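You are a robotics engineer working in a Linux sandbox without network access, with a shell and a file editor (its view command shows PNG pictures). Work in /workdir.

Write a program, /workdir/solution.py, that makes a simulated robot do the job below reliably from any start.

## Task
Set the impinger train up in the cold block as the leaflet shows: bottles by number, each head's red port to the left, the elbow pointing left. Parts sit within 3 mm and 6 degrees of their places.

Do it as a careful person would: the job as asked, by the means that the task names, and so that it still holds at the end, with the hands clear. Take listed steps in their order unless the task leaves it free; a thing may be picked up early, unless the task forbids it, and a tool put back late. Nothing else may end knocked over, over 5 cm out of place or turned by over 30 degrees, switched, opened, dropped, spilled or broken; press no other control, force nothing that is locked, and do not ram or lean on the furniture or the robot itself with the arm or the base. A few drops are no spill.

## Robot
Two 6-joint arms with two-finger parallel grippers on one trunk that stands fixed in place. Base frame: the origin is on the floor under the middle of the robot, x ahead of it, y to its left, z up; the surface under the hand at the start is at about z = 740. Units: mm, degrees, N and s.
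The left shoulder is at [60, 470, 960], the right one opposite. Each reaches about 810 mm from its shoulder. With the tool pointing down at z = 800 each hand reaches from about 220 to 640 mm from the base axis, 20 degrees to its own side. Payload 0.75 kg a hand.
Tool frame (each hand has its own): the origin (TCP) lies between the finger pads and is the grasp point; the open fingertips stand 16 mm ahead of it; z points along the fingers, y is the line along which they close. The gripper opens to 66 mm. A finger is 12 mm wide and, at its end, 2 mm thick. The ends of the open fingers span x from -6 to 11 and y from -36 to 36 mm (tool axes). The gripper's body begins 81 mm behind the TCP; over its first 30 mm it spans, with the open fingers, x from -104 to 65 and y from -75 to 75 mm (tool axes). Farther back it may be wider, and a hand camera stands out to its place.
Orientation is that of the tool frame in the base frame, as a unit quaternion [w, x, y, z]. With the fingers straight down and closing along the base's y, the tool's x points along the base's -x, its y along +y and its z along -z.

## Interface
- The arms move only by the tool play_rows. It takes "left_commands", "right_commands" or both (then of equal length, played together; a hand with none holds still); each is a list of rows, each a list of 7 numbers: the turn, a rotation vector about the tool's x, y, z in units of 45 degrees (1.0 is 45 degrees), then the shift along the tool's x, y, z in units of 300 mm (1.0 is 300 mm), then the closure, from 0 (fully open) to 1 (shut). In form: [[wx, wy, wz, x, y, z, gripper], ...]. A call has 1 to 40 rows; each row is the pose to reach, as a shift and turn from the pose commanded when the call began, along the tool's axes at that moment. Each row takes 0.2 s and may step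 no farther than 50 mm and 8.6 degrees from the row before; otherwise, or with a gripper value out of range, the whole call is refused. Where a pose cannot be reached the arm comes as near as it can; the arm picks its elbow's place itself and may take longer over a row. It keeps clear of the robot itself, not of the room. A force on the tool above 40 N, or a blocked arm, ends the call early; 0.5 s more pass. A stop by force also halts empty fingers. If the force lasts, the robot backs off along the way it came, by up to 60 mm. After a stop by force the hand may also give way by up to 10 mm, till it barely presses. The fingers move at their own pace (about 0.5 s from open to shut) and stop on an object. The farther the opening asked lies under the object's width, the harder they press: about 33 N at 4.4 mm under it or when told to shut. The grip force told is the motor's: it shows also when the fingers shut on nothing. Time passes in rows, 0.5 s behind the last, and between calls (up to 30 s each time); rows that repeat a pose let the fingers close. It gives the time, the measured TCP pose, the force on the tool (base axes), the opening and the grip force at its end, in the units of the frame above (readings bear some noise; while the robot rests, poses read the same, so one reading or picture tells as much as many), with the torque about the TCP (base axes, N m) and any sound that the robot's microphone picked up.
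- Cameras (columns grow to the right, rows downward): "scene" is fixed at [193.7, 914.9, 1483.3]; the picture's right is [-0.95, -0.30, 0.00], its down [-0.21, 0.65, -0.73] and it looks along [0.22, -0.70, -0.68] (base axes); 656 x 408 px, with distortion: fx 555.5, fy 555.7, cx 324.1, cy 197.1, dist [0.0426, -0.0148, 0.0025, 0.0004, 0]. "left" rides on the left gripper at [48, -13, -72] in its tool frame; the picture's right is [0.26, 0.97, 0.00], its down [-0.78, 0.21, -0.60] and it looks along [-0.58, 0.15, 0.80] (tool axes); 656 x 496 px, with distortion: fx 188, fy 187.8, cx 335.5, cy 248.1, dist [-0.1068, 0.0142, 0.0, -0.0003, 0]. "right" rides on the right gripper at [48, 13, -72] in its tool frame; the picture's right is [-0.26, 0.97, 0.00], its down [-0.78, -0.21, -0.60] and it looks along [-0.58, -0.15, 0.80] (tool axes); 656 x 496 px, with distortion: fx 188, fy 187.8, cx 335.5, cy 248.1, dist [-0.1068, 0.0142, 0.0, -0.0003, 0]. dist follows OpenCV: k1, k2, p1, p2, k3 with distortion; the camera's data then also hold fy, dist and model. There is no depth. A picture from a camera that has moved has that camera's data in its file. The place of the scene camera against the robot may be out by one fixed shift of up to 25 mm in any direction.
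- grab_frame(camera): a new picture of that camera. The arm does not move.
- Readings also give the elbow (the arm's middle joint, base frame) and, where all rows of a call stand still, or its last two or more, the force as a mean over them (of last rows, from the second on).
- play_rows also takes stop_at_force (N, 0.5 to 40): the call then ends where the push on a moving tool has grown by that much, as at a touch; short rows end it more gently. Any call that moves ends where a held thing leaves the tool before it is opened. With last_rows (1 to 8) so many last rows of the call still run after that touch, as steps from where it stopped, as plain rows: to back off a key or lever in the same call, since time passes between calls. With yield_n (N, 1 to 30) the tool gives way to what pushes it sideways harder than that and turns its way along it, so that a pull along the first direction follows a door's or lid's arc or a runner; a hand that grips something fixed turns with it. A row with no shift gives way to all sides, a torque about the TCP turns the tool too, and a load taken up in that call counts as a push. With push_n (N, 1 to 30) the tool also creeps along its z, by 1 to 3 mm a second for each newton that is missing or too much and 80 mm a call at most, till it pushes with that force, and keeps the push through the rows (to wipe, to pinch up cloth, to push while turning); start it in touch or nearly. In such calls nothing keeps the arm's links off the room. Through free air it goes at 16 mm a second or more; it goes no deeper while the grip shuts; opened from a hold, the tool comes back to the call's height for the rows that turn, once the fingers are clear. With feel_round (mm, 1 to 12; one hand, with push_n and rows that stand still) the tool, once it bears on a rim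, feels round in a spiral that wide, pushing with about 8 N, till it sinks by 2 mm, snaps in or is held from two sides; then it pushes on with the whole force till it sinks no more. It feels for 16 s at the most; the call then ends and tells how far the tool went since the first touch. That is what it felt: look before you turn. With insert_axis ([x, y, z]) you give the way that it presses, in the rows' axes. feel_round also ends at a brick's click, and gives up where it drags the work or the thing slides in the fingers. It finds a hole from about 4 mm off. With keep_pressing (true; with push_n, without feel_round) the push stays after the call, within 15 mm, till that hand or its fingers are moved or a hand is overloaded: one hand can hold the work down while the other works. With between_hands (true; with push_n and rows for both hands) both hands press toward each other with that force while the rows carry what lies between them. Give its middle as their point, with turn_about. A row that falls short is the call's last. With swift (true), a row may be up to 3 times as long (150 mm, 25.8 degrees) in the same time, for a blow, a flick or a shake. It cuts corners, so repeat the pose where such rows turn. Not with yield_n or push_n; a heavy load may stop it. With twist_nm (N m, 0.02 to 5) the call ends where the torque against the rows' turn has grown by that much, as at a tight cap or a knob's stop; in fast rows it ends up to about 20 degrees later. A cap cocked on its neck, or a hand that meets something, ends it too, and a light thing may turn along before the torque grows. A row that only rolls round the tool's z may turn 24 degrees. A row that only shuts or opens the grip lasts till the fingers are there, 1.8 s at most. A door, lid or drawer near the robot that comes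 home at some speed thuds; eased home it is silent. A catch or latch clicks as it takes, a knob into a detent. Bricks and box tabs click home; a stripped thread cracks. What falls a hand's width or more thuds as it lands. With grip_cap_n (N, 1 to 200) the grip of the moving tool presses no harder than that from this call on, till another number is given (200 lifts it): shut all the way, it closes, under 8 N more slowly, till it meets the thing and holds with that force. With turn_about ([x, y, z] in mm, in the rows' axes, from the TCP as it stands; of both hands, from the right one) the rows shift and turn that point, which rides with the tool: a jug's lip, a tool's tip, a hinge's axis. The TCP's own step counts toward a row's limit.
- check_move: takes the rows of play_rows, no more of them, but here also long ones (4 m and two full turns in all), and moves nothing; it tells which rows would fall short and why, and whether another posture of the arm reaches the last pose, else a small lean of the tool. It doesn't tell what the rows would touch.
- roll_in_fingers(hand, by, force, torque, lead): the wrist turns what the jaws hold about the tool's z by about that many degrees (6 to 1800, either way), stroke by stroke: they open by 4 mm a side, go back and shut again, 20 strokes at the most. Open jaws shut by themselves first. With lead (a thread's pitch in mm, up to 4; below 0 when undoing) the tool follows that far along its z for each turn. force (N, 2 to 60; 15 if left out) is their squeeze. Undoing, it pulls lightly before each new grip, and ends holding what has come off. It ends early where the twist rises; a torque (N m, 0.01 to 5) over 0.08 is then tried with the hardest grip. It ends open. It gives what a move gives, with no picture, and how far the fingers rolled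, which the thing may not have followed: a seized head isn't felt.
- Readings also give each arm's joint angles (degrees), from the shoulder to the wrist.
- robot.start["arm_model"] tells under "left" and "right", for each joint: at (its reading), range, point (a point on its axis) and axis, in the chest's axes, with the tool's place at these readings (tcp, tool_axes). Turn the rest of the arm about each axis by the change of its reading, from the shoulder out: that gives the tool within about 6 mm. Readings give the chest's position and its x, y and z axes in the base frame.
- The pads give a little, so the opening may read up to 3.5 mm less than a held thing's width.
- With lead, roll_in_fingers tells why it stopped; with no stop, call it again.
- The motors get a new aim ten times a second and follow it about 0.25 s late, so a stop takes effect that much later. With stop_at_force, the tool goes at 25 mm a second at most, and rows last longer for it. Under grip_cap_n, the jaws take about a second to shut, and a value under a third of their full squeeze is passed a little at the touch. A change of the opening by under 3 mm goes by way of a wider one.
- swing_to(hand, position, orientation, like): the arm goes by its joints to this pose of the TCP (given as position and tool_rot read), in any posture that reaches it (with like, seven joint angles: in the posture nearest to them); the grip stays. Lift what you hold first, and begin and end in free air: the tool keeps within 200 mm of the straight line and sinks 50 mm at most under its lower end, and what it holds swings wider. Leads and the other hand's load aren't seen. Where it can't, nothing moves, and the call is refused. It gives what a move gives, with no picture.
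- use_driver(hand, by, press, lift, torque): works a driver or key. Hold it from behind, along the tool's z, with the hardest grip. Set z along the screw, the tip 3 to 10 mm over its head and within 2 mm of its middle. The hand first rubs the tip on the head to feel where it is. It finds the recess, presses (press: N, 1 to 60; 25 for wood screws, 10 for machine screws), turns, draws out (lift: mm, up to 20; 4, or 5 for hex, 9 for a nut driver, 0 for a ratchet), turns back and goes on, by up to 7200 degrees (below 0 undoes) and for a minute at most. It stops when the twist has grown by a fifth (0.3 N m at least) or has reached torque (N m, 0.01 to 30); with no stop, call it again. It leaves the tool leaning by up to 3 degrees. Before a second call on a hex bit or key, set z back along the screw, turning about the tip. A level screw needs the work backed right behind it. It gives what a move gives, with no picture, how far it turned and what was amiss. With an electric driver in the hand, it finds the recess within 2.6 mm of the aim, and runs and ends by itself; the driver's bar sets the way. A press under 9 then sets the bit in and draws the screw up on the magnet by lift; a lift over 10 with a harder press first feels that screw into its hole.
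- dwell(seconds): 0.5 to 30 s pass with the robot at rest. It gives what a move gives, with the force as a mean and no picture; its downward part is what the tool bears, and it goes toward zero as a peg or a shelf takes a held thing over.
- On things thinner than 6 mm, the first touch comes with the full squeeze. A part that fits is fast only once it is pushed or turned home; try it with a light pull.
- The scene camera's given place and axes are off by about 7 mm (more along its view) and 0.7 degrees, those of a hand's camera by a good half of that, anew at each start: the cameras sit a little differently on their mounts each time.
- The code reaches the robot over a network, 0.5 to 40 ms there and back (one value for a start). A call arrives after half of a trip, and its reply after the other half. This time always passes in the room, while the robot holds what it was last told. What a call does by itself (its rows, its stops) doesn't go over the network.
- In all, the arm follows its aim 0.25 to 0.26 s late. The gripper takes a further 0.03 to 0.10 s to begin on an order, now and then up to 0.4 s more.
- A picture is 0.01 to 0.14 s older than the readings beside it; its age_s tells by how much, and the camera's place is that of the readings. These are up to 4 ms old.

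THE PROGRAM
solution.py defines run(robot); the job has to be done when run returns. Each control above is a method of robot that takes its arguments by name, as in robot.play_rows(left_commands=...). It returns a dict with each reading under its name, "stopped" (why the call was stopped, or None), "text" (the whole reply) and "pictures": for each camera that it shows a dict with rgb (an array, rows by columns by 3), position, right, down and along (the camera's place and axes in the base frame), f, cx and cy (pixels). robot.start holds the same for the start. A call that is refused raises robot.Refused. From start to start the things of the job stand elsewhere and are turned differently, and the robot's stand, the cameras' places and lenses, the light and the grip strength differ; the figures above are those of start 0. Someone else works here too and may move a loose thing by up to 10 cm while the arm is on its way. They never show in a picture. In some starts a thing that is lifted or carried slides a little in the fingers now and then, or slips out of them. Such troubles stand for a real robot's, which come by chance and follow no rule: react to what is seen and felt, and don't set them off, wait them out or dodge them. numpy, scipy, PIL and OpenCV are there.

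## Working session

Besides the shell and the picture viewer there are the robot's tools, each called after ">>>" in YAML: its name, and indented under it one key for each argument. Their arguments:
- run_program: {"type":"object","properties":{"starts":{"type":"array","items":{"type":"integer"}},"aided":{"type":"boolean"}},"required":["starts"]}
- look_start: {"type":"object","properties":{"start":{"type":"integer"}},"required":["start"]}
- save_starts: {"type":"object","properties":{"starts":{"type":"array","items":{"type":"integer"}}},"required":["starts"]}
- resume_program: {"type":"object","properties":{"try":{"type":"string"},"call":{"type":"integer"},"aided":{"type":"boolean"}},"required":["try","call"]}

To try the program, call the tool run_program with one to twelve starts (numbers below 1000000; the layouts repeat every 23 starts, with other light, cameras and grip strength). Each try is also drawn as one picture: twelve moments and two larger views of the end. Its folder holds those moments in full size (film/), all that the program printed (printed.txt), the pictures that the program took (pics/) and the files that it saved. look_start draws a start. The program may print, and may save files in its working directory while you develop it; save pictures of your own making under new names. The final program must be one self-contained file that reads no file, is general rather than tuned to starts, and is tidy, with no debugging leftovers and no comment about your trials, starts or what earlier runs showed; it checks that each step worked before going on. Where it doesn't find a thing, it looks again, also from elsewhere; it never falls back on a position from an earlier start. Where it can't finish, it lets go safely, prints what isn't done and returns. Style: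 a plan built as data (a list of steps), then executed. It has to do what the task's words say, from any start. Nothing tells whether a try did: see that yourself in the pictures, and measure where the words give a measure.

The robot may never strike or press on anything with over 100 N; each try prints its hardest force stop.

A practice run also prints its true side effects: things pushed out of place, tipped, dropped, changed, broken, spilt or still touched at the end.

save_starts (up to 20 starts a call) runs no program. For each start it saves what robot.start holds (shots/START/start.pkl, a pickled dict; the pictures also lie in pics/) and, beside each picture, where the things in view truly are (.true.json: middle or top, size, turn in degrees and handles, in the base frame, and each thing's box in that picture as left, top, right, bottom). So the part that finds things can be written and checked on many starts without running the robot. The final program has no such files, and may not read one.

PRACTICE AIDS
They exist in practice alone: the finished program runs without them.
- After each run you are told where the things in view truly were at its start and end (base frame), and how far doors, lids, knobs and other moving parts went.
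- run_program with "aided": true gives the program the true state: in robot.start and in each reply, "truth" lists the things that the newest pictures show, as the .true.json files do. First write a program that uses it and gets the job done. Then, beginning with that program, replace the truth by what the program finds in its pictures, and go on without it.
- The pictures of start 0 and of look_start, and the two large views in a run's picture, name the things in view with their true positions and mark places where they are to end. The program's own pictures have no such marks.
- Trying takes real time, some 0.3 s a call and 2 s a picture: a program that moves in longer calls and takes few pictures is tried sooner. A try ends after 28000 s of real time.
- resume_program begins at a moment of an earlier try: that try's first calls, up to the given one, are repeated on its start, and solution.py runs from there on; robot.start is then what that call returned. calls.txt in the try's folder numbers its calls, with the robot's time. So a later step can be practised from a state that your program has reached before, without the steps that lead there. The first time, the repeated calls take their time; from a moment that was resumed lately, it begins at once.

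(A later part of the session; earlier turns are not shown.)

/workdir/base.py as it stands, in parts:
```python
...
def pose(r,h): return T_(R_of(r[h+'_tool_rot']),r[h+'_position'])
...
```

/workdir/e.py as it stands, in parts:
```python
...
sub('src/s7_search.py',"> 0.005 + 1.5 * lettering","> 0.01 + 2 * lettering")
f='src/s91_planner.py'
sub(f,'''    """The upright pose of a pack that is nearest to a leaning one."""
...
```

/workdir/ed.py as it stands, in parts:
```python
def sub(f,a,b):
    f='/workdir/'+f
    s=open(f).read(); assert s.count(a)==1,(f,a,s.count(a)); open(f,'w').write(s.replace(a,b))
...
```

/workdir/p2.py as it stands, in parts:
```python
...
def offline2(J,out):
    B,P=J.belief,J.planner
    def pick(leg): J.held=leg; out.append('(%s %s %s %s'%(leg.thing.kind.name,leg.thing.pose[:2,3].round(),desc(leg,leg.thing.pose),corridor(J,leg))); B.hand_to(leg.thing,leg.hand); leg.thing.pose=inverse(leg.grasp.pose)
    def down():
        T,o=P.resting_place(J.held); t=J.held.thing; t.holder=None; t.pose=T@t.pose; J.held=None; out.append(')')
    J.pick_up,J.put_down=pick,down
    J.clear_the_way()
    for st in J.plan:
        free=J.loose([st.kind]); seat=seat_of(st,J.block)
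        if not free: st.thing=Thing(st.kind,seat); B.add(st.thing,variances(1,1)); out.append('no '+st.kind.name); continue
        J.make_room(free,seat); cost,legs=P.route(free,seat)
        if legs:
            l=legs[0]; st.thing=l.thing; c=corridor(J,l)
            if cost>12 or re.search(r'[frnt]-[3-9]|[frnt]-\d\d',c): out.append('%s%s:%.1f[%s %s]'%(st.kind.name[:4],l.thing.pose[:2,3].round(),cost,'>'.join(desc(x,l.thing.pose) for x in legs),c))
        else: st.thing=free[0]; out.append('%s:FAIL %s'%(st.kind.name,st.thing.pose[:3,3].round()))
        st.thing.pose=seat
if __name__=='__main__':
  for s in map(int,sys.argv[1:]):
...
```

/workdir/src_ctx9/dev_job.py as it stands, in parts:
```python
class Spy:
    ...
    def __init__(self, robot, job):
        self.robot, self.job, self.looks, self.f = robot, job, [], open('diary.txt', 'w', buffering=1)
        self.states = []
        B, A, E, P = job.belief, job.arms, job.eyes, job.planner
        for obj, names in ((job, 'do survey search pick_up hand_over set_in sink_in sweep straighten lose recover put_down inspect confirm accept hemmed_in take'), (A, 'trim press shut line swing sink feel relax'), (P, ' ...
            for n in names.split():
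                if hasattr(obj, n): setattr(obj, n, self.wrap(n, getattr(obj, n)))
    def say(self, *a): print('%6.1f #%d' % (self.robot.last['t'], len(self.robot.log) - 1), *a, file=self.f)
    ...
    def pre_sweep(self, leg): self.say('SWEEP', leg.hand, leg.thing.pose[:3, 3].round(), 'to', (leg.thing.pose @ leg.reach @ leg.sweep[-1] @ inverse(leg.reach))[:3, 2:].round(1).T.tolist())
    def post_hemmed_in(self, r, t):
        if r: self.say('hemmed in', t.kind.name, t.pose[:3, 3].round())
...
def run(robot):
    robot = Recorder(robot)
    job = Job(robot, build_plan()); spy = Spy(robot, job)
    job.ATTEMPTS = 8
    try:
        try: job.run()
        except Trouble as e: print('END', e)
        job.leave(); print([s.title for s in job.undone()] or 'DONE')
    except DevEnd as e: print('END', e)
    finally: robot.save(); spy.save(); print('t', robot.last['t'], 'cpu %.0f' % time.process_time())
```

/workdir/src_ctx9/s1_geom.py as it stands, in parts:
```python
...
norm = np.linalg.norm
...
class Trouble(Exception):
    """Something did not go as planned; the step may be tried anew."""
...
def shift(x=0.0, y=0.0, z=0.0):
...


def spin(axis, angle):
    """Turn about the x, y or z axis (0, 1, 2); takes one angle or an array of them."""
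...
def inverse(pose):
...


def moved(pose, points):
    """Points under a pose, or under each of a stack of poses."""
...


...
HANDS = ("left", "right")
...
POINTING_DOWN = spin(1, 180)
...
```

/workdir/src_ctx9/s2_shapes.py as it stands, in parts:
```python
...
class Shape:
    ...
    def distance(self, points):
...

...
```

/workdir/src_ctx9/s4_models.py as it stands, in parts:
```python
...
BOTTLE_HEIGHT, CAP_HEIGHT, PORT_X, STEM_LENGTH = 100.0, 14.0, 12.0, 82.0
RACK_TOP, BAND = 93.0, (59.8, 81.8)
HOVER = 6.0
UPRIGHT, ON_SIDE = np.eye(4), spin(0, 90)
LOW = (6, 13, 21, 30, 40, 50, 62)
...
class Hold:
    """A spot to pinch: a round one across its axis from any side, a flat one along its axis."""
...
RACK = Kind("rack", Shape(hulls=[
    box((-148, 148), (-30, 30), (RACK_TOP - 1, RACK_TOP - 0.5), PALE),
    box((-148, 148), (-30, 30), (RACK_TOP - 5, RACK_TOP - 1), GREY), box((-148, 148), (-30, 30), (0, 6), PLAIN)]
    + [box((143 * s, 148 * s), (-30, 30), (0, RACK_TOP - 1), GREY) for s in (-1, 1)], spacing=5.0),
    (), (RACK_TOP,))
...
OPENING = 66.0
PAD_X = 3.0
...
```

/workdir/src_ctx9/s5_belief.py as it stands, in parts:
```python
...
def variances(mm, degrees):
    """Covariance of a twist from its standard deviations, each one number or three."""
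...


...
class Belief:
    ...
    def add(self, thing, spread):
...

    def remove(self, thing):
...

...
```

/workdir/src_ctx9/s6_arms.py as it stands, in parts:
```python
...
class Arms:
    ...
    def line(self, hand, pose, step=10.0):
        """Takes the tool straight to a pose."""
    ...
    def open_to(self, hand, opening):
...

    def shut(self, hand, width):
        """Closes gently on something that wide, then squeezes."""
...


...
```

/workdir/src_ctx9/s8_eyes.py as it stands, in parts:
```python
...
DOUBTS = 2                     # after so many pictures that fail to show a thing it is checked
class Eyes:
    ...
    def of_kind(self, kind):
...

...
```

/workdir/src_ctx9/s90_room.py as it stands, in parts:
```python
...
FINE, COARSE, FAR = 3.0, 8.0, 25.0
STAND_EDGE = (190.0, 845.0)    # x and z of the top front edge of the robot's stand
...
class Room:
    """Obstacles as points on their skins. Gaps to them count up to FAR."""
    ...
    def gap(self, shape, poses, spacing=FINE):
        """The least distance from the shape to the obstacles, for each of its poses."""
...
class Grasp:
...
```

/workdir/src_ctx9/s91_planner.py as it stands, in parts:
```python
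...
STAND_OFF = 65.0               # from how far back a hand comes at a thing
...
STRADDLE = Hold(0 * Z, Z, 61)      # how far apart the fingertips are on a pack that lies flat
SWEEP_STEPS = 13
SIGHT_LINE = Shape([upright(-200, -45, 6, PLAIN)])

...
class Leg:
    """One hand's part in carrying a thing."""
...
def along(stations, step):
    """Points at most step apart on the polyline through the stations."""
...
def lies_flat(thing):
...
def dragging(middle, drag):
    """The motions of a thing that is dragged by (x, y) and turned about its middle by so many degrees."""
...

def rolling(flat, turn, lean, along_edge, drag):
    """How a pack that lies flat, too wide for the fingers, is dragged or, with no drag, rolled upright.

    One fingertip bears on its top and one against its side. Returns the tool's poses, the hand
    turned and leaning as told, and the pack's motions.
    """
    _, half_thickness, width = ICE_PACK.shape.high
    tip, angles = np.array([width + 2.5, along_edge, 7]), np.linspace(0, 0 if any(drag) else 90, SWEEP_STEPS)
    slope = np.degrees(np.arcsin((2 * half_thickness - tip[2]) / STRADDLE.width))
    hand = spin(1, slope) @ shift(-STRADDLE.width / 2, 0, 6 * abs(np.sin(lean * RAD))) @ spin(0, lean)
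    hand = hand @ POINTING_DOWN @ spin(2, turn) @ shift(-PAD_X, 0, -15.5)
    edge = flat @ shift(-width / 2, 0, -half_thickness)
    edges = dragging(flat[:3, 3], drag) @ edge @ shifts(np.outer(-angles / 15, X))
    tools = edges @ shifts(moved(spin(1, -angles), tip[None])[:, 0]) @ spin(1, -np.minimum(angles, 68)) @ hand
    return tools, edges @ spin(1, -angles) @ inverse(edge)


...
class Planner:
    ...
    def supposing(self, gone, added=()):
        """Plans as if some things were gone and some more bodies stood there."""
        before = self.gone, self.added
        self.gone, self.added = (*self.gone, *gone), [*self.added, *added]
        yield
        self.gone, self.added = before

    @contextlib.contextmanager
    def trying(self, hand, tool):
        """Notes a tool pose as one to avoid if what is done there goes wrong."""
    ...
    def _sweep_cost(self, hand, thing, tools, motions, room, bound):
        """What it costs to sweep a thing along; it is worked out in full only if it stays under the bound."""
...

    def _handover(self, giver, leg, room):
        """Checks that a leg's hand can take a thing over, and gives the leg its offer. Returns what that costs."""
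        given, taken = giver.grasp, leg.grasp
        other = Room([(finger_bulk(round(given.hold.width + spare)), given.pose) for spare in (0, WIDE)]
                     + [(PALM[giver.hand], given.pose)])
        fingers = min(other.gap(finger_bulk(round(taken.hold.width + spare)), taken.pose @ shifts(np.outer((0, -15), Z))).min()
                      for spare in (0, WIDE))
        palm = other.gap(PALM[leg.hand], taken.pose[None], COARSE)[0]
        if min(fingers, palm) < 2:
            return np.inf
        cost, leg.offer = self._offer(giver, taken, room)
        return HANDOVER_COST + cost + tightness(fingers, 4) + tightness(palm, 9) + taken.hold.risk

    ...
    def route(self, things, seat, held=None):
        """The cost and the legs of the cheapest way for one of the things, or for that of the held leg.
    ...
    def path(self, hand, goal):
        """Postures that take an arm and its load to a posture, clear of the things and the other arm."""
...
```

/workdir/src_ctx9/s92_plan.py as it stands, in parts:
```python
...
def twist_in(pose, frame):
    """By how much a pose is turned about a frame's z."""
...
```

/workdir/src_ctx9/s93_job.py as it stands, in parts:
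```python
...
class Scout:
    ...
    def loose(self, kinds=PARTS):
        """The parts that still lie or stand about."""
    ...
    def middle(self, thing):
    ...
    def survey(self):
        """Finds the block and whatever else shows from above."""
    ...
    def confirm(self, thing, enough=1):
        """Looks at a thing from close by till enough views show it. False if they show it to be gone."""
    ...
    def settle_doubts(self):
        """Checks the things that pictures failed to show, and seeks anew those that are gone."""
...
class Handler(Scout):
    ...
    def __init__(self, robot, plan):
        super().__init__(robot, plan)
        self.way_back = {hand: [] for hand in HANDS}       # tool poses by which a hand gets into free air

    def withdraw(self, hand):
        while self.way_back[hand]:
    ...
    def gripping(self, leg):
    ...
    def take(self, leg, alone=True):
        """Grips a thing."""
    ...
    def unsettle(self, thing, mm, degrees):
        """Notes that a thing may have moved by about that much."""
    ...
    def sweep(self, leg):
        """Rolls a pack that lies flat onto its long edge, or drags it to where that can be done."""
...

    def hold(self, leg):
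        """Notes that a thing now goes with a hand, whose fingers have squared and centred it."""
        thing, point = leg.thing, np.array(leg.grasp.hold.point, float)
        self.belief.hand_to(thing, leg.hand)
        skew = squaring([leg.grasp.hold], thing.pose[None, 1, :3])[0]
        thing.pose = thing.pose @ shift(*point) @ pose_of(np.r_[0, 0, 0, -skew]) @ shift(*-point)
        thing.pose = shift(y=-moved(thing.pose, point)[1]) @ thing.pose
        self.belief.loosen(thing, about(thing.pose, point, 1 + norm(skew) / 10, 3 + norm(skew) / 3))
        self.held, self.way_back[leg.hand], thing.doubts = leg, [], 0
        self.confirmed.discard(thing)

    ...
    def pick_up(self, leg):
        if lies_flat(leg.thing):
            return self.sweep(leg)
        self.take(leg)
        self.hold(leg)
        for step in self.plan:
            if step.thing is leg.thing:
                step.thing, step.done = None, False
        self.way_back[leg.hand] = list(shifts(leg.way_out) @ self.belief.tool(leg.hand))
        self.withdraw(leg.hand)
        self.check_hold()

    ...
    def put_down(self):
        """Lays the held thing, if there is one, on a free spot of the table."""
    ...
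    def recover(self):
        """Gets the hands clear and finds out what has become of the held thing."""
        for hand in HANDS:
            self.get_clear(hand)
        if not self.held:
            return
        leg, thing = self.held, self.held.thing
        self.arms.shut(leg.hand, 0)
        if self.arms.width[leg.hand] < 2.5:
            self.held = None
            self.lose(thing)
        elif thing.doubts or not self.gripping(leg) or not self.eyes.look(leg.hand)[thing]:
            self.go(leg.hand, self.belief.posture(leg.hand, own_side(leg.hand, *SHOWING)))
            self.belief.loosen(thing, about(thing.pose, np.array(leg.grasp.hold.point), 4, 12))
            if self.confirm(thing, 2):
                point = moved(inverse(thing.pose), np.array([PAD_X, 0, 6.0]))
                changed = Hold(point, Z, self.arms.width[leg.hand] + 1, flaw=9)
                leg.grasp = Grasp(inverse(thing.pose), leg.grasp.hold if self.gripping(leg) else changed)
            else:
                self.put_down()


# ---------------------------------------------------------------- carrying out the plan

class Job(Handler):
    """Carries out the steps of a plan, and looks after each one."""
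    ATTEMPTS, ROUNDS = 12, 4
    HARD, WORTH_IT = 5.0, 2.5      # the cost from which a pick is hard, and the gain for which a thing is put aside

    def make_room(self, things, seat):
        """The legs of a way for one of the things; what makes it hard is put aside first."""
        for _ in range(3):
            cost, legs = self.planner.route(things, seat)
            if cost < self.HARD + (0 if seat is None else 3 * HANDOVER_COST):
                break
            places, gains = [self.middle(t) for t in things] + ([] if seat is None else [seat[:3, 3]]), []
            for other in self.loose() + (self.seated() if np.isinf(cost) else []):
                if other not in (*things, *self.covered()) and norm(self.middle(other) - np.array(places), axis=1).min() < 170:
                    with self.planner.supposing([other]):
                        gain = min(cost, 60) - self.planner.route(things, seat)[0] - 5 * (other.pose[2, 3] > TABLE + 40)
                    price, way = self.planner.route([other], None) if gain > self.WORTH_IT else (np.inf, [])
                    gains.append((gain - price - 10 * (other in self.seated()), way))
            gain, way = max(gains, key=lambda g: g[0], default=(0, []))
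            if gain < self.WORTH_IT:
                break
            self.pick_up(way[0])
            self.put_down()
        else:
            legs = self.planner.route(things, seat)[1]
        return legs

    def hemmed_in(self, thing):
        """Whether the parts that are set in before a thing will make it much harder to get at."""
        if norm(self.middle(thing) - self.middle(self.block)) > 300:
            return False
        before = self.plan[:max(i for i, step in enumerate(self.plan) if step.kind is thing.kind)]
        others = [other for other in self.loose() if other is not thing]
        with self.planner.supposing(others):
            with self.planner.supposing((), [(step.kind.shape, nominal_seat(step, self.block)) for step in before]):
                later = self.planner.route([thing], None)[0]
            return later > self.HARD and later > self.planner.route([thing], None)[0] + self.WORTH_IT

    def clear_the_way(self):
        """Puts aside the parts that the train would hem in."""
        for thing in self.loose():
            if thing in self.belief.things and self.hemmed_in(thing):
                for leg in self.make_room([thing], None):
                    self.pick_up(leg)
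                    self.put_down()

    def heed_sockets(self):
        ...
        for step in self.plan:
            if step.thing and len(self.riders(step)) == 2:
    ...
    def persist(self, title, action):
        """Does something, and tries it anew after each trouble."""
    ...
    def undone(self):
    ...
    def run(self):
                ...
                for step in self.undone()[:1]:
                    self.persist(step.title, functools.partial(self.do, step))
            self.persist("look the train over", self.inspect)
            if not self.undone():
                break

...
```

```bash
cd /workdir && cat > /tmp/e1.py <<'E'
import sys; sys.path.insert(0,'/workdir')
from ed import *
P='src/s91_planner.py'; J='src/s93_job.py'
sub(P,"SWEEP_STEPS = 13\n","WEB = Hold(0 * Z, X, 42)           # and how wide the rack's top is between two holes\nSWEEP_STEPS = 13\n")
sub(P,"def rolling(flat,",'''def pulled(rack):
    """Where the rack is when it has been slid along its length toward the robot, as far as there is room."""
    far = np.clip(rack.pose[0, 3] - RACK.shape.high[0] - STAND_EDGE[0] - 15, 0, 125)
    return rack.pose @ shift(-far * np.sign(rack.pose[0, 0]))


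def sliding(rack, goal):
    """The motions by which the rack slides to a pose."""
    turn = (twist_in(goal, rack.pose) + 90) % 180 - 90
    return dragging(rack.pose[:3, 3], np.r_[(goal - rack.pose)[:2, 3], turn])


def rolling(flat,''')
sub(P,'''        yield
        self.gone, self.added = before
''','''        try:
            yield
        finally:
            self.gone, self.added = before
''')
sub(P,"    def _handover(self, giver, leg, room):",'''    def run_into(self, rack, goal):
        """The things that the rack would run into as it slides to a pose."""
        poses = sliding(rack, goal) @ rack.pose
        gaps = {thing: Room([(thing.kind.shape, thing.pose)]).gap(RACK.shape, poses, COARSE)
                for thing in self.belief.things if thing not in (rack, *self.gone) and not thing.holder}
        return [thing for thing, gap in gaps.items() if gap.min() < min(gap[0] - 2, 8)]

    def slide(self, rack, goal):
        """The best leg that slides the rack to a pose, with a fingertip in each of two holes, the leading ones if it can."""
        motions, room, best = sliding(rack, goal), self.room([rack]), (np.inf, None)
        forward = np.sign((goal - rack.pose)[:3, 3] @ rack.pose[:3, 0])
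        for ahead, lean, hand, turn in itertools.product(WEBS[::-1], (0, -12, 12), HANDS, (90, 270)):
            reach = shift(ahead * forward, 0, RACK_TOP + 2) @ spin(0, lean) @ POINTING_DOWN @ spin(2, turn) @ shift(-PAD_X)
            tools, cost = motions @ rack.pose @ reach, abs(lean) / 8 + (WEBS[-1] - ahead) / 30
            cost += self._sweep_cost(hand, rack, tools, motions, room, best[0] - cost)
            if cost < best[0]:
                best = cost, Leg(rack, hand, Grasp(reach, WEB, OPENING), reach, sweep=inverse(tools[0]) @ tools)
        if not best[1]:
            raise Trouble("found no way to slide the rack")
        return best[1]

    def _handover(self, giver, leg, room):''')
sub('src/s4_models.py',"RACK_TOP, BAND = 93.0, (59.8, 81.8)\n","RACK_TOP, BAND = 93.0, (59.8, 81.8)\nWEBS = (-74.0, 0.0, 74.0)      # the xs midway between the rack's holes\n")
sub(J,"    def hold(self, leg):",'''    def slide(self, leg):
        """Slides the rack along. The fingers only cage it on the way, so that it stays flat on the table."""
        hand, rack = leg.hand, leg.thing
        self.confirmed.add(rack)
        self.take(leg)
        self.rack_home = rack.pose if self.rack_home is None else self.rack_home
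        start, goal = self.belief.tool(hand), rack.pose @ leg.reach @ leg.sweep[-1]
        pushed = self.planner.run_into(rack, goal @ inverse(leg.reach))
        with self.planner.trying(hand, start):
            try:
                self.arms.open_to(hand, self.arms.width[hand] + 6)
                self.arms.line(hand, goal, step=6)
                self.arms.shut(hand, WEB.width)
                came_along = self.gripping(leg)
            finally:
                tool = self.belief.tool(hand)
                rack.pose = shift(*(tool - start)[:2, 3]) @ rack.pose @ spin(2, -twist_in(tool, start))
                self.unsettle(rack, (3, 3, 0), (0, 0, 3))
                for thing in set(pushed) & set(self.loose()):
                    self.unsettle(thing, 6, 15)
                    thing.doubts = DOUBTS
                self.arms.open_to(hand, OPENING)
                self.way_back[hand] = [tool @ shift(z=-STAND_OFF)]
            self.withdraw(hand)
            if not came_along:
                self.belief.remove(rack)
                self.survey()
                raise Trouble("the rack has not gone along with the fingers")
        self.confirm(rack, 2)

    def hold(self, leg):''')
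sub(J,'''        if lies_flat(leg.thing):
            return self.sweep(leg)
''','''        if leg.sweep is not None:
            return self.slide(leg) if leg.thing.kind is RACK else self.sweep(leg)
''')
sub(J,'''tool poses by which a hand gets into free air
''','''tool poses by which a hand gets into free air
        self.rack_home = None                              # where the rack stood, once it has been slid away
''')
sub(J,'''    HARD, WORTH_IT = 5.0, 2.5      # the cost from which a pick is hard, and the gain for which a thing is put aside
''','''    HARD, WORTH_IT = 5.0, 2.5      # the cost from which a pick is hard, and the gain for which a thing is put aside
    SLIDING = 7.0                  # the cost of sliding the rack away and back

    def in_the_way(self, rack, goal):
        """What must go before the rack slides to a pose; the parts that it leaves behind may be brushed."""
        way = (goal - rack.pose)[:3, 3]
        return [thing for thing in self.planner.run_into(rack, goal)
                if thing not in self.loose() or (self.middle(thing) - rack.pose[:3, 3]) @ way > 0]

    def past_rack(self, things, seat):
        """The cost of a way for one of the things if the rack is slid toward the robot first."""
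        for rack in self.eyes.of_kind(RACK):
            goal, middles = pulled(rack), np.array([self.middle(thing) for thing in things])
            blocking = self.in_the_way(rack, goal)
            if RACK.shape.distance(moved(inverse(rack.pose), middles)).min() < 120 and set(blocking) <= set(self.loose()) - set(things):
                with self.planner.supposing([rack, *blocking], [(RACK.shape, goal)]):
                    return self.SLIDING + self.planner.route(things, seat)[0]
        return np.inf

    def rack_leg(self, rack, goal):
        """The leg that slides the rack to a pose; what lies in its way is put aside first."""
        for thing in set(self.in_the_way(rack, goal)) & set(self.loose()):
            legs = self.make_room([thing], None)
            if not legs:
                raise Trouble(f"the {thing.kind.name} can't be taken out of the rack's way")
            self.pick_up(legs[0])
            with self.planner.supposing((), [(RACK.shape, goal)]):
                self.put_down()
        return self.planner.slide(rack, goal)

    def rack_astray(self):
        """The rack, if it has been slid away and isn't back."""
        return [rack for rack in self.eyes.of_kind(RACK) if self.rack_home is not None and norm((rack.pose - self.rack_home)[:3, 3]) > 20]

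    def restore_rack(self):
        for rack in self.rack_astray():
            self.put_down()
            self.settle_doubts()
            self.slide(self.rack_leg(rack, self.rack_home))
        if self.rack_astray():
            raise Trouble("the rack is not back in its place")
''')
sub(J,'''                break
            places, gains''','''                break
            if seat is not None and self.past_rack(things, seat) + self.WORTH_IT < cost:
                return [self.rack_leg(rack, pulled(rack)) for rack in self.eyes.of_kind(RACK)]
            places, gains''')
sub(J,'''                later = self.planner.route([thing], None)[0]
''','''                later = self.planner.route([thing], None)[0]
                later = min(later, self.past_rack([thing], None)) if later > self.SLIDING else later
''')
sub(J,'''                    self.persist(step.title, functools.partial(self.do, step))
''','''                    self.persist(step.title, functools.partial(self.do, step))
                    if step.kind not in [later.kind for later in self.undone()]:
                        self.persist("slide the rack back", self.restore_rack)
''')
sub(J,'''                self.put_down()
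                break
        for hand''','''                self.put_down()
                self.restore_rack()
                break
        for hand''')
sub('src/dev_job.py',"sweep straighten","sweep slide straighten")
sub('src/dev_job.py',"    def post_hemmed_in","    def pre_slide(self, leg): self.say('SLIDE', leg.hand, leg.thing.pose[:3, 3].round(), leg.reach[:3, 3].round(), leg.sweep[-1][:3, 3].round())\n    def post_slide(self, r, leg): self.say('SLID', leg.thing.pose[:3, 3].round(1), '%.1f' % twist_in(leg.thing.pose, UPRIGHT))\n    def post_hemmed_in")
s=open('/workdir/p2.py').read()
s=s.replace("    def pick(leg): J.held=leg;","    def slide(leg): out.append('SLIDE %s %s %s'%(leg.hand,leg.reach[:3,3].round(),leg.reach[:3,2].round(1))); J.rack_home=leg.thing.pose if J.rack_home is None else J.rack_home; leg.thing.pose=leg.thing.pose@leg.reach@leg.sweep[-1]@inverse(leg.reach)\n    J.slide=slide\n    def pick(leg): J.held=leg;")
s=s.replace("        J.make_room(free,seat); cost,legs","        l=J.make_room(free,seat)\n        if l and l[0].thing.kind is RACK: slide(l[0]); J.make_room(free,seat)\n        cost,legs")
s=s.replace("        st.thing.pose=seat\n","        st.thing.pose=seat; st.done=True\n        if st.kind not in [x.kind for x in J.undone()]: J.restore_rack()\n")
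s=s.replace("B.add(st.thing,variances(1,1)); out","B.add(st.thing,variances(1,1)); st.done=True; out")
s=s.replace("    def down():\n","    def down():\n        if not J.held: return\n")
open('/workdir/p2.py','w').write(s)
E
python /tmp/e1.py && export OMP_NUM_THREADS=1 && python build.py && (python p2.py 5 12 > /tmp/a.txt 2>&1 & python p2.py 10 4 > /tmp/b.txt 2>&1; wait); cat /tmp/a.txt /tmp/b.txt | cut -c1-1200
```

```text
5 87s SLIDE right [-74.  -3.  95.] [ 0.  0. -1.] SLIDE right [74. -3. 94.] [ 0.   0.2 -1. ]
12 40s head[502. -32.]:15.4[R h0 w58 p19>L h2 w22 j11 f11 r7 in12 out7] head[627. -86.]:21.8[R h6 w20 p42 sk3>L h0 w58 j3 f3 r-1 in-4 out-1]
10 50s SLIDE right [-74.  -3.  95.] [ 0.  0. -1.] SLIDE right [74. -3. 94.] [ 0.   0.2 -1. ]
4 37s SLIDE right [-74.  -3.  95.] [ 0.  0. -1.] (bridge [ 585. -216.] R h6 w29 p15 j14 f8 r18 in11 out8 ) SLIDE right [74. -3. 95.] [ 0.  0. -1.]
```

```bash
cd /workdir && sed -i 's/SLIDING = 7.0  /SLIDING = 5.0  /' src/s93_job.py && python build.py src/dev_rec.py src/dev_job.py
```

```text
(no output)
```

>>> run_program:
  starts: [28,33,50,58]
  aided: true

```text
start 28: the program ran to its end; ended at 1400 s after 696 calls; force stops 0; side effects: none; picture: runs/031_start28/film.png
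truly, at the start (base frame, mm): cold block middle [495.0, 120.0, 763.0], turned -33.0 degrees; red impinger bottle middle [351.0, 469.0, 790.0], turned -179.0 degrees; yellow impinger bottle middle [484.0, 347.0, 790.0], turned -31.0 degrees; green impinger bottle middle [345.0, 307.0, 790.0], turned -52.0 degrees; purple impinger bottle middle [575.0, 347.0, 790.0], turned -61.0 degrees; impinger head middle [288.0, -118.0, 756.0], turned 6.0 degrees; impinger head middle [418.0, -63.0, 758.0], turned -158.0 degrees; impinger head middle [561.0, -80.0, 761.0], turned -60.0 degrees; impinger head middle [609.0, -63.0, 758.0], turned 130.0 degrees; bridge tube middle [718.0, -282.0, 765.0], turned -68.0 degrees; bridge tube middle [532.0, -292.0, 765.0], turned 1.0 degrees; bridge tube middle [376.0, -230.0, 773.0], turned 58.0 degrees; inlet elbow middle [294.0, -315.0, 759.0], turned -53.0 degrees; drying tube middle [628.0, -350.0, 780.0], turned 125.0 degrees; ice pack middle [597.0, 485.0, 777.0], turned -173.0 degrees; ice pack middle [642.0, 342.0, 777.0], turned -87.0 degrees
truly, at the end (base frame, mm): cold block middle [495.0, 120.0, 763.0], turned -33.0 degrees; red impinger bottle middle [395.0, 158.0, 800.0], turned 142.0 degrees; yellow impinger bottle middle [453.0, 120.0, 800.0], turned 112.0 degrees; green impinger bottle middle [513.0, 82.0, 800.0], turned -4.0 degrees; purple impinger bottle middle [571.0, 45.0, 800.0], turned -10.0 degrees; impinger head middle [454.0, 120.0, 822.0], turned -33.0 degrees; impinger head middle [395.0, 158.0, 822.0], turned -30.0 degrees; impinger head middle [571.0, 45.0, 822.0], turned -35.0 degrees; impinger head middle [513.0, 83.0, 822.0], turned -30.0 degrees; bridge tube middle [542.0, 64.0, 889.0],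 turned -33.0 degrees; bridge tube middle [425.0, 139.0, 889.0], turned -33.0 degrees; bridge tube middle [483.0, 101.0, 889.0], turned -33.0 degrees; inlet elbow middle [377.0, 168.0, 883.0], turned -33.0 degrees; drying tube middle [581.0, 38.0, 904.0], turned -166.0 degrees; ice pack middle [455.0, 186.0, 787.0], turned 147.0 degrees; ice pack middle [573.0, 110.0, 787.0], turned -33.0 degrees
head onto bottle 3: the rack has escaped the fingers
head onto bottle 3: the rack has not gone along with the fingers
head onto bottle 3: the rack has escaped the fingers
head onto bottle 3: the rack has escaped the fingers
head onto bottle 4: the head doesn't sit in the fingers as it did
slide the rack back: the rack has escaped the fingers
slide the rack back: the rack has escaped the fingers
slide the rack back: the rack has escaped the fingers
DONE
t 1399.9 cpu 193

start 33: the program ran to its end; ended at 2608 s after 1066 calls; force stops 0; side effects: none; picture: runs/031_start33/film.png
truly, at the start (base frame, mm): cold block middle [433.0, 92.0, 763.0], turned -97.0 degrees; red impinger bottle middle [275.0, 381.0, 790.0], turned 140.0 degrees; yellow impinger bottle middle [366.0, 347.0, 790.0], turned -51.0 degrees; green impinger bottle middle [304.0, 203.0, 790.0], turned -174.0 degrees; purple impinger bottle middle [281.0, 464.0, 790.0], turned 84.0 degrees; impinger head middle [363.0, -118.0, 804.0], turned -89.0 degrees; impinger head middle [437.0, -118.0, 804.0], turned -89.0 degrees; impinger head middle [511.0, -117.0, 804.0], turned -89.0 degrees; impinger head middle [626.0, -52.0, 756.0], turned 70.0 degrees; bridge tube middle [361.0, -372.0, 765.0], turned -32.0 degrees; bridge tube middle [290.0, 27.0, 765.0], turned -132.0 degrees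; bridge tube middle [422.0, -219.0, 773.0], turned 178.0 degrees; inlet elbow middle [292.0, -217.0, 767.0], turned -95.0 degrees; drying tube middle [590.0, 37.0, 780.0], turned -119.0 degrees; ice pack middle [607.0, 254.0, 777.0], turned -152.0 degrees; ice pack middle [502.0, 360.0, 777.0], turned -119.0 degrees
truly, at the end (base frame, mm): cold block middle [433.0, 92.0, 763.0], turned -97.0 degrees; red impinger bottle middle [425.0, 200.0, 800.0], turned 99.0 degrees; yellow impinger bottle middle [416.0, 130.0, 800.0], turned -174.0 degrees; green impinger bottle middle [407.0, 60.0, 800.0], turned 90.0 degrees; purple impinger bottle middle [281.0, 464.0, 790.0], turned 84.0 degrees; impinger head middle [363.0, -118.0, 804.0], turned -89.0 degrees; impinger head middle [437.0, -118.0, 804.0], turned -89.0 degrees; impinger head middle [511.0, -117.0, 804.0], turned -89.0 degrees; impinger head middle [626.0, -52.0, 756.0], turned 70.0 degrees; bridge tube middle [361.0, -372.0, 765.0], turned -32.0 degrees; bridge tube middle [290.0, 27.0, 765.0], turned -132.0 degrees; bridge tube middle [422.0, -219.0, 773.0], turned 178.0 degrees; inlet elbow middle [292.0, -217.0, 767.0], turned -95.0 degrees; drying tube middle [590.0, 37.0, 780.0], turned -119.0 degrees; ice pack middle [458.0, 19.0, 787.0], turned 83.0 degrees; ice pack middle [476.0, 157.0, 787.0], turned 83.0 degrees
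ice pack into slot 2: the ice pack didn't go in
the head is gone from where it was
bottle 4 into well 4: no bottle 4 is to be seen
bottle 4 into well 4: no bottle 4 is to be seen
bottle 4 into well 4: no bottle 4 is to be seen
END dev time limit
t 2608.0 cpu 147

start 50: the program ran to its end; ended at 2325 s after 1089 calls; force stops 0; side effects: none; picture: runs/031_start50/film.png
truly, at the start (base frame, mm): cold block middle [505.0, 65.0, 763.0], turned -90.0 degrees; red impinger bottle middle [286.0, 237.0, 790.0], turned -31.0 degrees; yellow impinger bottle middle [456.0, 279.0, 790.0], turned -9.0 degrees; green impinger bottle middle [370.0, 183.0, 790.0], turned 19.0 degrees; purple impinger bottle middle [571.0, 465.0, 790.0], turned -142.0 degrees; impinger head middle [297.0, -148.0, 756.0], turned -31.0 degrees; impinger head middle [402.0, -76.0, 754.0], turned 5.0 degrees; impinger head middle [510.0, -160.0, 804.0], turned -90.0 degrees; impinger head middle [638.0, -106.0, 756.0], turned -130.0 degrees; bridge tube middle [322.0, 67.0, 765.0], turned 39.0 degrees; bridge tube middle [621.0, -363.0, 765.0], turned 172.0 degrees; bridge tube middle [581.0, -193.0, 752.0], turned 10.0 degrees; inlet elbow middle [374.0, -368.0, 759.0], turned 13.0 degrees; drying tube middle [724.0, -155.0, 780.0], turned 99.0 degrees; ice pack middle [596.0, 366.0, 777.0], turned 4.0 degrees; ice pack middle [657.0, 182.0, 777.0], turned 108.0 degrees
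truly, at the end (base frame, mm): cold block middle [505.0, 65.0, 763.0], turned -90.0 degrees; red impinger bottle middle [483.0, 170.0, 800.0], turned -113.0 degrees; yellow impinger bottle middle [483.0, 100.0, 800.0], turned 106.0 degrees; green impinger bottle middle [483.0, 30.0, 800.0], turned -81.0 degrees; purple impinger bottle middle [483.0, -40.0, 800.0], turned -105.0 degrees; impinger head middle [483.0, 100.0, 822.0], turned -92.0 degrees; impinger head middle [483.0, 30.0, 822.0], turned -89.0 degrees; impinger head middle [484.0, 169.0, 822.0], turned -89.0 degrees; impinger head middle [483.0, -40.0, 822.0], turned -89.0 degrees; bridge tube middle [484.0, 135.0, 889.0], turned 90.0 degrees; bridge tube middle [483.0, 65.0, 889.0], turned -89.0 degrees; bridge tube middle [483.0, -5.0, 889.0], turned -91.0 degrees; inlet elbow middle [484.0, 190.0, 883.0], turned -94.0 degrees; drying tube middle [484.0, -52.0, 904.0], turned 142.0 degrees; ice pack middle [539.0, 135.0, 787.0], turned -90.0 degrees; ice pack middle [539.0, -5.0, 787.0], turned 90.0 degrees
ice pack into slot 2: the ice pack can't be lined up
head onto bottle 2: the head has moved
head onto bottle 2: the head doesn't sit in the fingers as it did
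head onto bottle 2: the head is not to be seen where it was
the head is gone from where it was
the head is gone from where it was
head onto bottle 2: the head has escaped the fingers
head onto bottle 3: the head doesn't sit in the fingers as it did
the bridge is gone from where it was
slide the rack back: the rack has not gone along with the fingers
bridge from head 3 to head 4: the bridge is not to be seen where it was
the bridge is gone from where it was
elbow onto head 1: the elbow didn't go in
elbow onto head 1: the elbow didn't go in
DONE
t 2325.5 cpu 290

start 58: the program ran to its end; ended at 1468 s after 725 calls; force stops 0; side effects: none; picture: runs/031_start58/film.png
truly, at the start (base frame, mm): cold block middle [479.0, 95.0, 763.0], turned 5.0 degrees; red impinger bottle middle [309.0, 409.0, 790.0], turned -19.0 degrees; yellow impinger bottle middle [432.0, 302.0, 790.0], turned 115.0 degrees; green impinger bottle middle [311.0, 255.0, 790.0], turned -119.0 degrees; purple impinger bottle middle [373.0, 469.0, 790.0], turned 86.0 degrees; impinger head middle [335.0, -116.0, 756.0], turned -19.0 degrees; impinger head middle [473.0, -135.0, 804.0], turned -94.0 degrees; impinger head middle [514.0, -56.0, 756.0], turned -153.0 degrees; impinger head middle [609.0, -66.0, 756.0], turned 43.0 degrees; bridge tube middle [650.0, -243.0, 773.0], turned 2.0 degrees; bridge tube middle [530.0, -225.0, 773.0], turned 146.0 degrees; bridge tube middle [453.0, -332.0, 765.0], turned 23.0 degrees; inlet elbow middle [375.0, -352.0, 759.0], turned -164.0 degrees; drying tube middle [584.0, -380.0, 780.0], turned -42.0 degrees; ice pack middle [553.0, 343.0, 777.0], turned -66.0 degrees; ice pack middle [692.0, 362.0, 777.0], turned 41.0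 degrees
truly, at the end (base frame, mm): cold block middle [479.0, 95.0, 763.0], turned 5.0 degrees; red impinger bottle middle [376.0, 63.0, 800.0], turned -13.0 degrees; yellow impinger bottle middle [446.0, 70.0, 800.0], turned -125.0 degrees; green impinger bottle middle [516.0, 75.0, 800.0], turned -148.0 degrees; purple impinger bottle middle [585.0, 82.0, 800.0], turned -169.0 degrees; impinger head middle [446.0, 70.0, 822.0], turned 6.0 degrees; impinger head middle [376.0, 64.0, 822.0], turned 5.0 degrees; impinger head middle [516.0, 75.0, 822.0], turned 7.0 degrees; impinger head middle [585.0, 82.0, 822.0], turned 4.0 degrees; bridge tube middle [481.0, 73.0, 889.0], turned 4.0 degrees; bridge tube middle [550.0, 78.0, 889.0], turned -175.0 degrees; bridge tube middle [411.0, 67.0, 889.0], turned 5.0 degrees; inlet elbow middle [355.0, 62.0, 883.0], turned 4.0 degrees; drying tube middle [597.0, 82.0, 904.0], turned -38.0 degrees; ice pack middle [406.0, 122.0, 787.0], turned -175.0 degrees; ice pack middle [546.0, 135.0, 787.0], turned 5.0 degrees
head onto bottle 4: the head is not to be seen where it was
head onto bottle 4: the head is not to be seen where it was
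the head is gone from where it was
head onto bottle 4: the left arm can't go straight there
drying tube onto head 4: the drying tube didn't go in
DONE
t 1468.0 cpu 157
```

```bash
cd /workdir && cat dd.sh; for s in 28 50 58; do echo == $s; grep -n -A9 "SLIDE" runs/031_start$s/diary.txt | grep -v "^--" | grep -v swing | cut -c1-150 | head -70; done
```

```text
#!/bin/bash
# dd.sh FOLDER lo hi : diary lines between call numbers
awk -v lo=$2 -v hi=$3 '{split($0,a,"#"); n=a[2]+0; if (n>=lo && n<=hi) print}' runs/$1/diary.txt | cut -c1-${4:-170}
== 28
202: 570.1 #291 SLIDE right [ 478. -114.  739.] [-74.  -3.  95.] [   0. -125.   -0.]
203- 588.8 #294   look rack:0.97/157(1.1,0.2)
204- 590.7 #295   trim 0 [-0.4 -0.3  0.6] -> [-0.4 -0.3  0.6] 0.1 deg across 0.6
205- 590.7 #296   look rack:?0.62/52(0.0,0.0)
206- 592.3 #297   trim 0 [-0.4 -0.   0.6] -> [-0.4 -0.   0.6] 0.1 deg across 0.6
207- 594.4 #298   shut 42 34.2
208- 595.7 #299 TROUBLE in do the rack has escaped the fingers
209- 597.7 #300 ===== head onto bottle 3 cpu 106
210- 597.7 #300 route NONE
211: 597.7 #300 SLIDE right [ 478. -114.  739.] [-74.   3.  95.] [ -0. 125.  -0.]
212- 614.7 #302   look colk:0.96/194(1.4,0.1) rack:?0.48/273(0.0,0.0)
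213- 618.8 #304   trim 1 [-1.6 -0.2 -0.5] -> [-0.5 -0.9 -0.2] 0.4 deg across 1.1
214- 618.8 #305   look colk:0.92/196(0.1,0.0) rack:0.76/131(1.0,5.7)
215- 620.5 #306   trim 0 [ 0.8  0.5 -0. ] -> [ 0.8  0.5 -0. ] 0.3 deg across 0.9
216- 622.4 #307   shut 42 37.0
217- 630.8 #310   shut 42 0.0
218- 676.0 #337 lacking []
219- 676.0 #337 TROUBLE in do the rack has not gone along with the fingers
220- 676.0 #337 ===== head onto bottle 3 cpu 120
226: 688.0 #341 SLIDE right [ 402. -114.  740.] [74. -3. 95.] [ 0. 49.  0.]
227- 709.5 #344   look colk:0.98/166(0.2,0.0) rack:0.98/271(0.6,0.1)
228- 713.2 #346   trim 1 [ 0.9 -1.  -0.5] -> [-0.5 -1.  -0.3] 0.6 deg across 1.1
229- 713.2 #347   look colk:0.99/165(0.2,0.0) rack:0.94/132(0.2,0.0)
230- 714.8 #348   trim 0 [ 0.4 -1.3 -1.1] -> [ 0.4 -1.3 -1.1] 0.5 deg across 1.2
231- 717.2 #349   shut 42 34.9
232- 718.9 #350 TROUBLE in do the rack has escaped the fingers
233- 720.9 #351 ===== head onto bottle 3 cpu 133
234- 720.9 #351 route NONE
235: 720.9 #351 SLIDE right [ 402. -114.  739.] [74.  3. 95.] [  0. -49.  -0.]
236- 738.3 #353   look rack:0.82/157(2.9,3.7)
237- 740.4 #354   trim 0 [-1.4 -0.2 -1.2] -> [-1.4 -0.2 -1.2] 0.2 deg across 1.2
238- 740.4 #355   look rack:0.76/67(0.2,0.2)
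239- 742.0 #356   trim 0 [ 0.3 -0.9 -0.6] -> [ 0.3 -0.9 -0.6] 0.4 deg across 0.9
240- 744.4 #357   shut 42 34.5
241- 746.1 #358 TROUBLE in do the rack has escaped the fingers
242- 748.0 #359 ===== head onto bottle 3 cpu 146
243- 748.0 #359 route NONE
244: 748.0 #359 SLIDE left [ 403. -119.  741.] [74. -3. 94.] [ 0. 50. -2.]
245- 769.4 #363   look colk:0.99/101(0.1,0.0) rack:0.99/382(3.0,3.9) head:NO0.38/53(0.0,0.0)
246- 779.1 #368   trim 4 [-0.6 -0.5  2. ] -> [-0.  -0.4 -1.2] 0.2 deg across 0.6
247- 779.1 #369   look colk:0.98/97(0.1,0.0) rack:0.94/242(0.3,0.1)
248- 784.5 #372   trim 2 [-1.2 -2.2  0.7] -> [ 0.1  0.1 -0.1] 0.7 deg across 0.1
249- 786.7 #373   shut 42 37.1
250- 792.9 #376   shut 42 37.0
251- 796.6 #378 confirm rack
252- 796.6 #378 SLID [ 354.2 -109.9  740. ] 177.2
253- 796.6 #378 ===== head onto bottle 3 cpu 156
333:1022.5 #492 SLIDE right [ 355. -112.  739.] [-74.   3.  94.] [ 12. 118.   3.]
334-1034.3 #496   look colk:?1.00/11(0.0,0.0) rack:1.00/319(0.4,0.2)
335-1038.1 #498   trim 1 [1.7 1.4 1.8] -> [-0.5  0.2  1.4] 0.3 deg across 0.7
336-1038.1 #499   look rack:1.00/198(0.3,0.1)
337-1041.4 #501   trim 1 [0.5 1.5 0.8] -> [-0.9 -0.1  0.6] 0.4 deg across 1.0
338-1043.6 #502   shut 42 35.0
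339:1046.8 #504 SLIDE right [ 355. -112.  739.] [-74.  -3.  96.] [ -12. -118.    3.]
340-1052.8 #506   look colk:0.97/185(1.4,0.1) rack:0.79/174(1.9,0.5)
341-1054.9 #507   trim 0 [0.2 0.1 1. ] -> [0.2 0.1 1. ] 0.2 deg across 0.1
342-1054.9 #508   look colk:0.88/188(0.6,0.1) rack:0.98/145(0.3,0.1)
343-1056.5 #509   trim 0 [0.4 0.3 0.7] -> [0.4 0.3 0.7] 0.4 deg across 0.3
344-1058.8 #510   shut 42 35.4
345:1062.1 #512 SLIDE right [ 356. -112.  739.] [ 0. -3. 95.] [  -7. -116.   -0.]
346-1063.9 #514   look colk:0.95/187(0.2,0.0) rack:0.97/198(2.5,0.3)
347-1065.7 #515   trim 0 [ 0.3 -0.7  0.5] -> [ 0.3 -0.7  0.5] 0.2 deg across 0.8
348-1065.7 #516   look colk:0.95/183(0.1,0.0) rack:0.98/126(0.3,0.1)
349-1067.2 #517   trim 0 [-0.2 -0.9  0.3] -> [-0.2 -0.9  0.3] 0.3 deg across 1.0
350-1069.6 #518   shut 42 35.1
351:1073.2 #520 SLIDE right [ 359. -113.  740.] [-0.  3. 95.] [  7. 114.  -0.]
352-1079.2 #522   look rack:0.97/155(0.3,1.1)
353-1082.8 #524   trim 1 [-2.  -1.   0.7] -> [-0.4 -0.7  0.5] 0.5 deg across 0.9
354-1082.8 #525   look rack:0.94/118(0.8,0.6)
355-1086.2 #527   trim 1 [ 0.6 -1.5 -0.1] -> [-0.3 -0.2 -0.1] 0.6 deg across 0.3
== 50
351:1667.9 #728 SLIDE right [ 475. -164.  739.] [-74.  -3.  95.] [   0. -122.   -1.]
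352-1678.7 #731   look colk:1.00/64(0.8,0.1) rack:0.99/138(0.4,0.2)
353-1680.5 #732   trim 0 [ 0.3 -0.1  0.6] -> [ 0.3 -0.1  0.6] 0.3 deg across 0.3
354-1680.5 #733   look colk:0.87/47(0.2,0.0) rack:0.87/67(1.0,0.1)
355-1681.9 #734   trim 0 [-0.6 -0.9  0. ] -> [-0.6 -0.9  0. ] 0.1 deg across 1.0
356-1684.2 #735   shut 42 36.9
357-1693.1 #738   shut 42 37.0
358-1696.3 #740 confirm rack
359-1696.3 #740 SLID [ 354.8 -162.7  739.1] -0.4
360-1696.3 #740 ===== head onto bottle 4 cpu 247
401:1848.3 #825 SLIDE right [ 355. -161.  739.] [74. -3. 95.] [ -3. 120.   1.]
402-1860.9 #829   look colk:1.00/64(0.7,0.0) rack:0.90/239(0.4,0.1)
403-1864.6 #831   trim 1 [-1.6  0.1 -0.2] -> [ 0.2  0.6 -0.5] 0.4 deg across 0.7
404-1864.6 #832   look colk:1.00/32(0.3,0.0) rack:0.94/134(0.3,0.1)
405-1866.0 #833   trim 0 [-0.7  0.2 -0.1] -> [-0.7  0.2 -0.1] 0.1 deg across 0.7
406-1868.2 #834   shut 42 37.1
407-1876.5 #837   shut 42 35.4
408-1921.1 #864 lacking []
409-1921.1 #864 ===== bridge from head 1 to head 2 cpu 260
410-1921.1 #864 route 0.6 left h0 o26 [313.  57. 741.] tilt 0 pitch 15 skew 0 [ 0.  0. 55.]
== 58
246: 812.1 #400 SLIDE right [ 503. -138.  740.] [74. -3. 95.] [ -0. 125.  -0.]
247- 826.5 #403   look colk:0.99/139(0.6,0.0) rack:0.90/337(0.3,0.1)
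248- 828.6 #404   trim 0 [ 0.9 -0.7  0.7] -> [ 0.9 -0.7  0.7] 0.4 deg across 1.1
249- 828.6 #405   look colk:1.00/166(0.4,0.0) rack:0.95/168(0.3,0.1)
250- 832.2 #407   trim 1 [-1.  -1.   0.5] -> [ 0.2 -0.4  0.2] 0.5 deg across 0.5
251- 834.1 #408   shut 42 37.1
252- 842.9 #411   shut 42 37.1
253- 846.2 #413 confirm rack
254- 846.2 #413 SLID [ 378.9 -130.5  739.7] 176.2
255- 846.2 #413 ===== head onto bottle 4 cpu 123
338:1133.8 #542 SLIDE right [ 379. -131.  740.] [-74.   3.  94.] [  1. 124.   0.]
339-1144.6 #546   look colk:1.00/32(0.3,0.0) rack:0.91/451(0.2,0.1)
340-1146.2 #547   trim 0 [ 0.3 -0.4 -0.7] -> [ 0.3 -0.4 -0.7] 0.4 deg across 0.5
341-1146.2 #548   look colk:1.00/79(0.6,0.1) rack:1.00/304(0.1,0.1)
342-1147.6 #549   trim 0 [-0.1  0.8 -0.5] -> [-0.1  0.8 -0.5] 0.5 deg across 0.9
343-1150.0 #550   shut 42 36.9
344-1158.9 #553   shut 42 36.7
345-1162.2 #555 confirm rack
346-1162.2 #555 SLID [ 502.6 -138.1  739.8] 176.3
347-1162.2 #555 ===== bridge from head 1 to head 2 cpu 142
```

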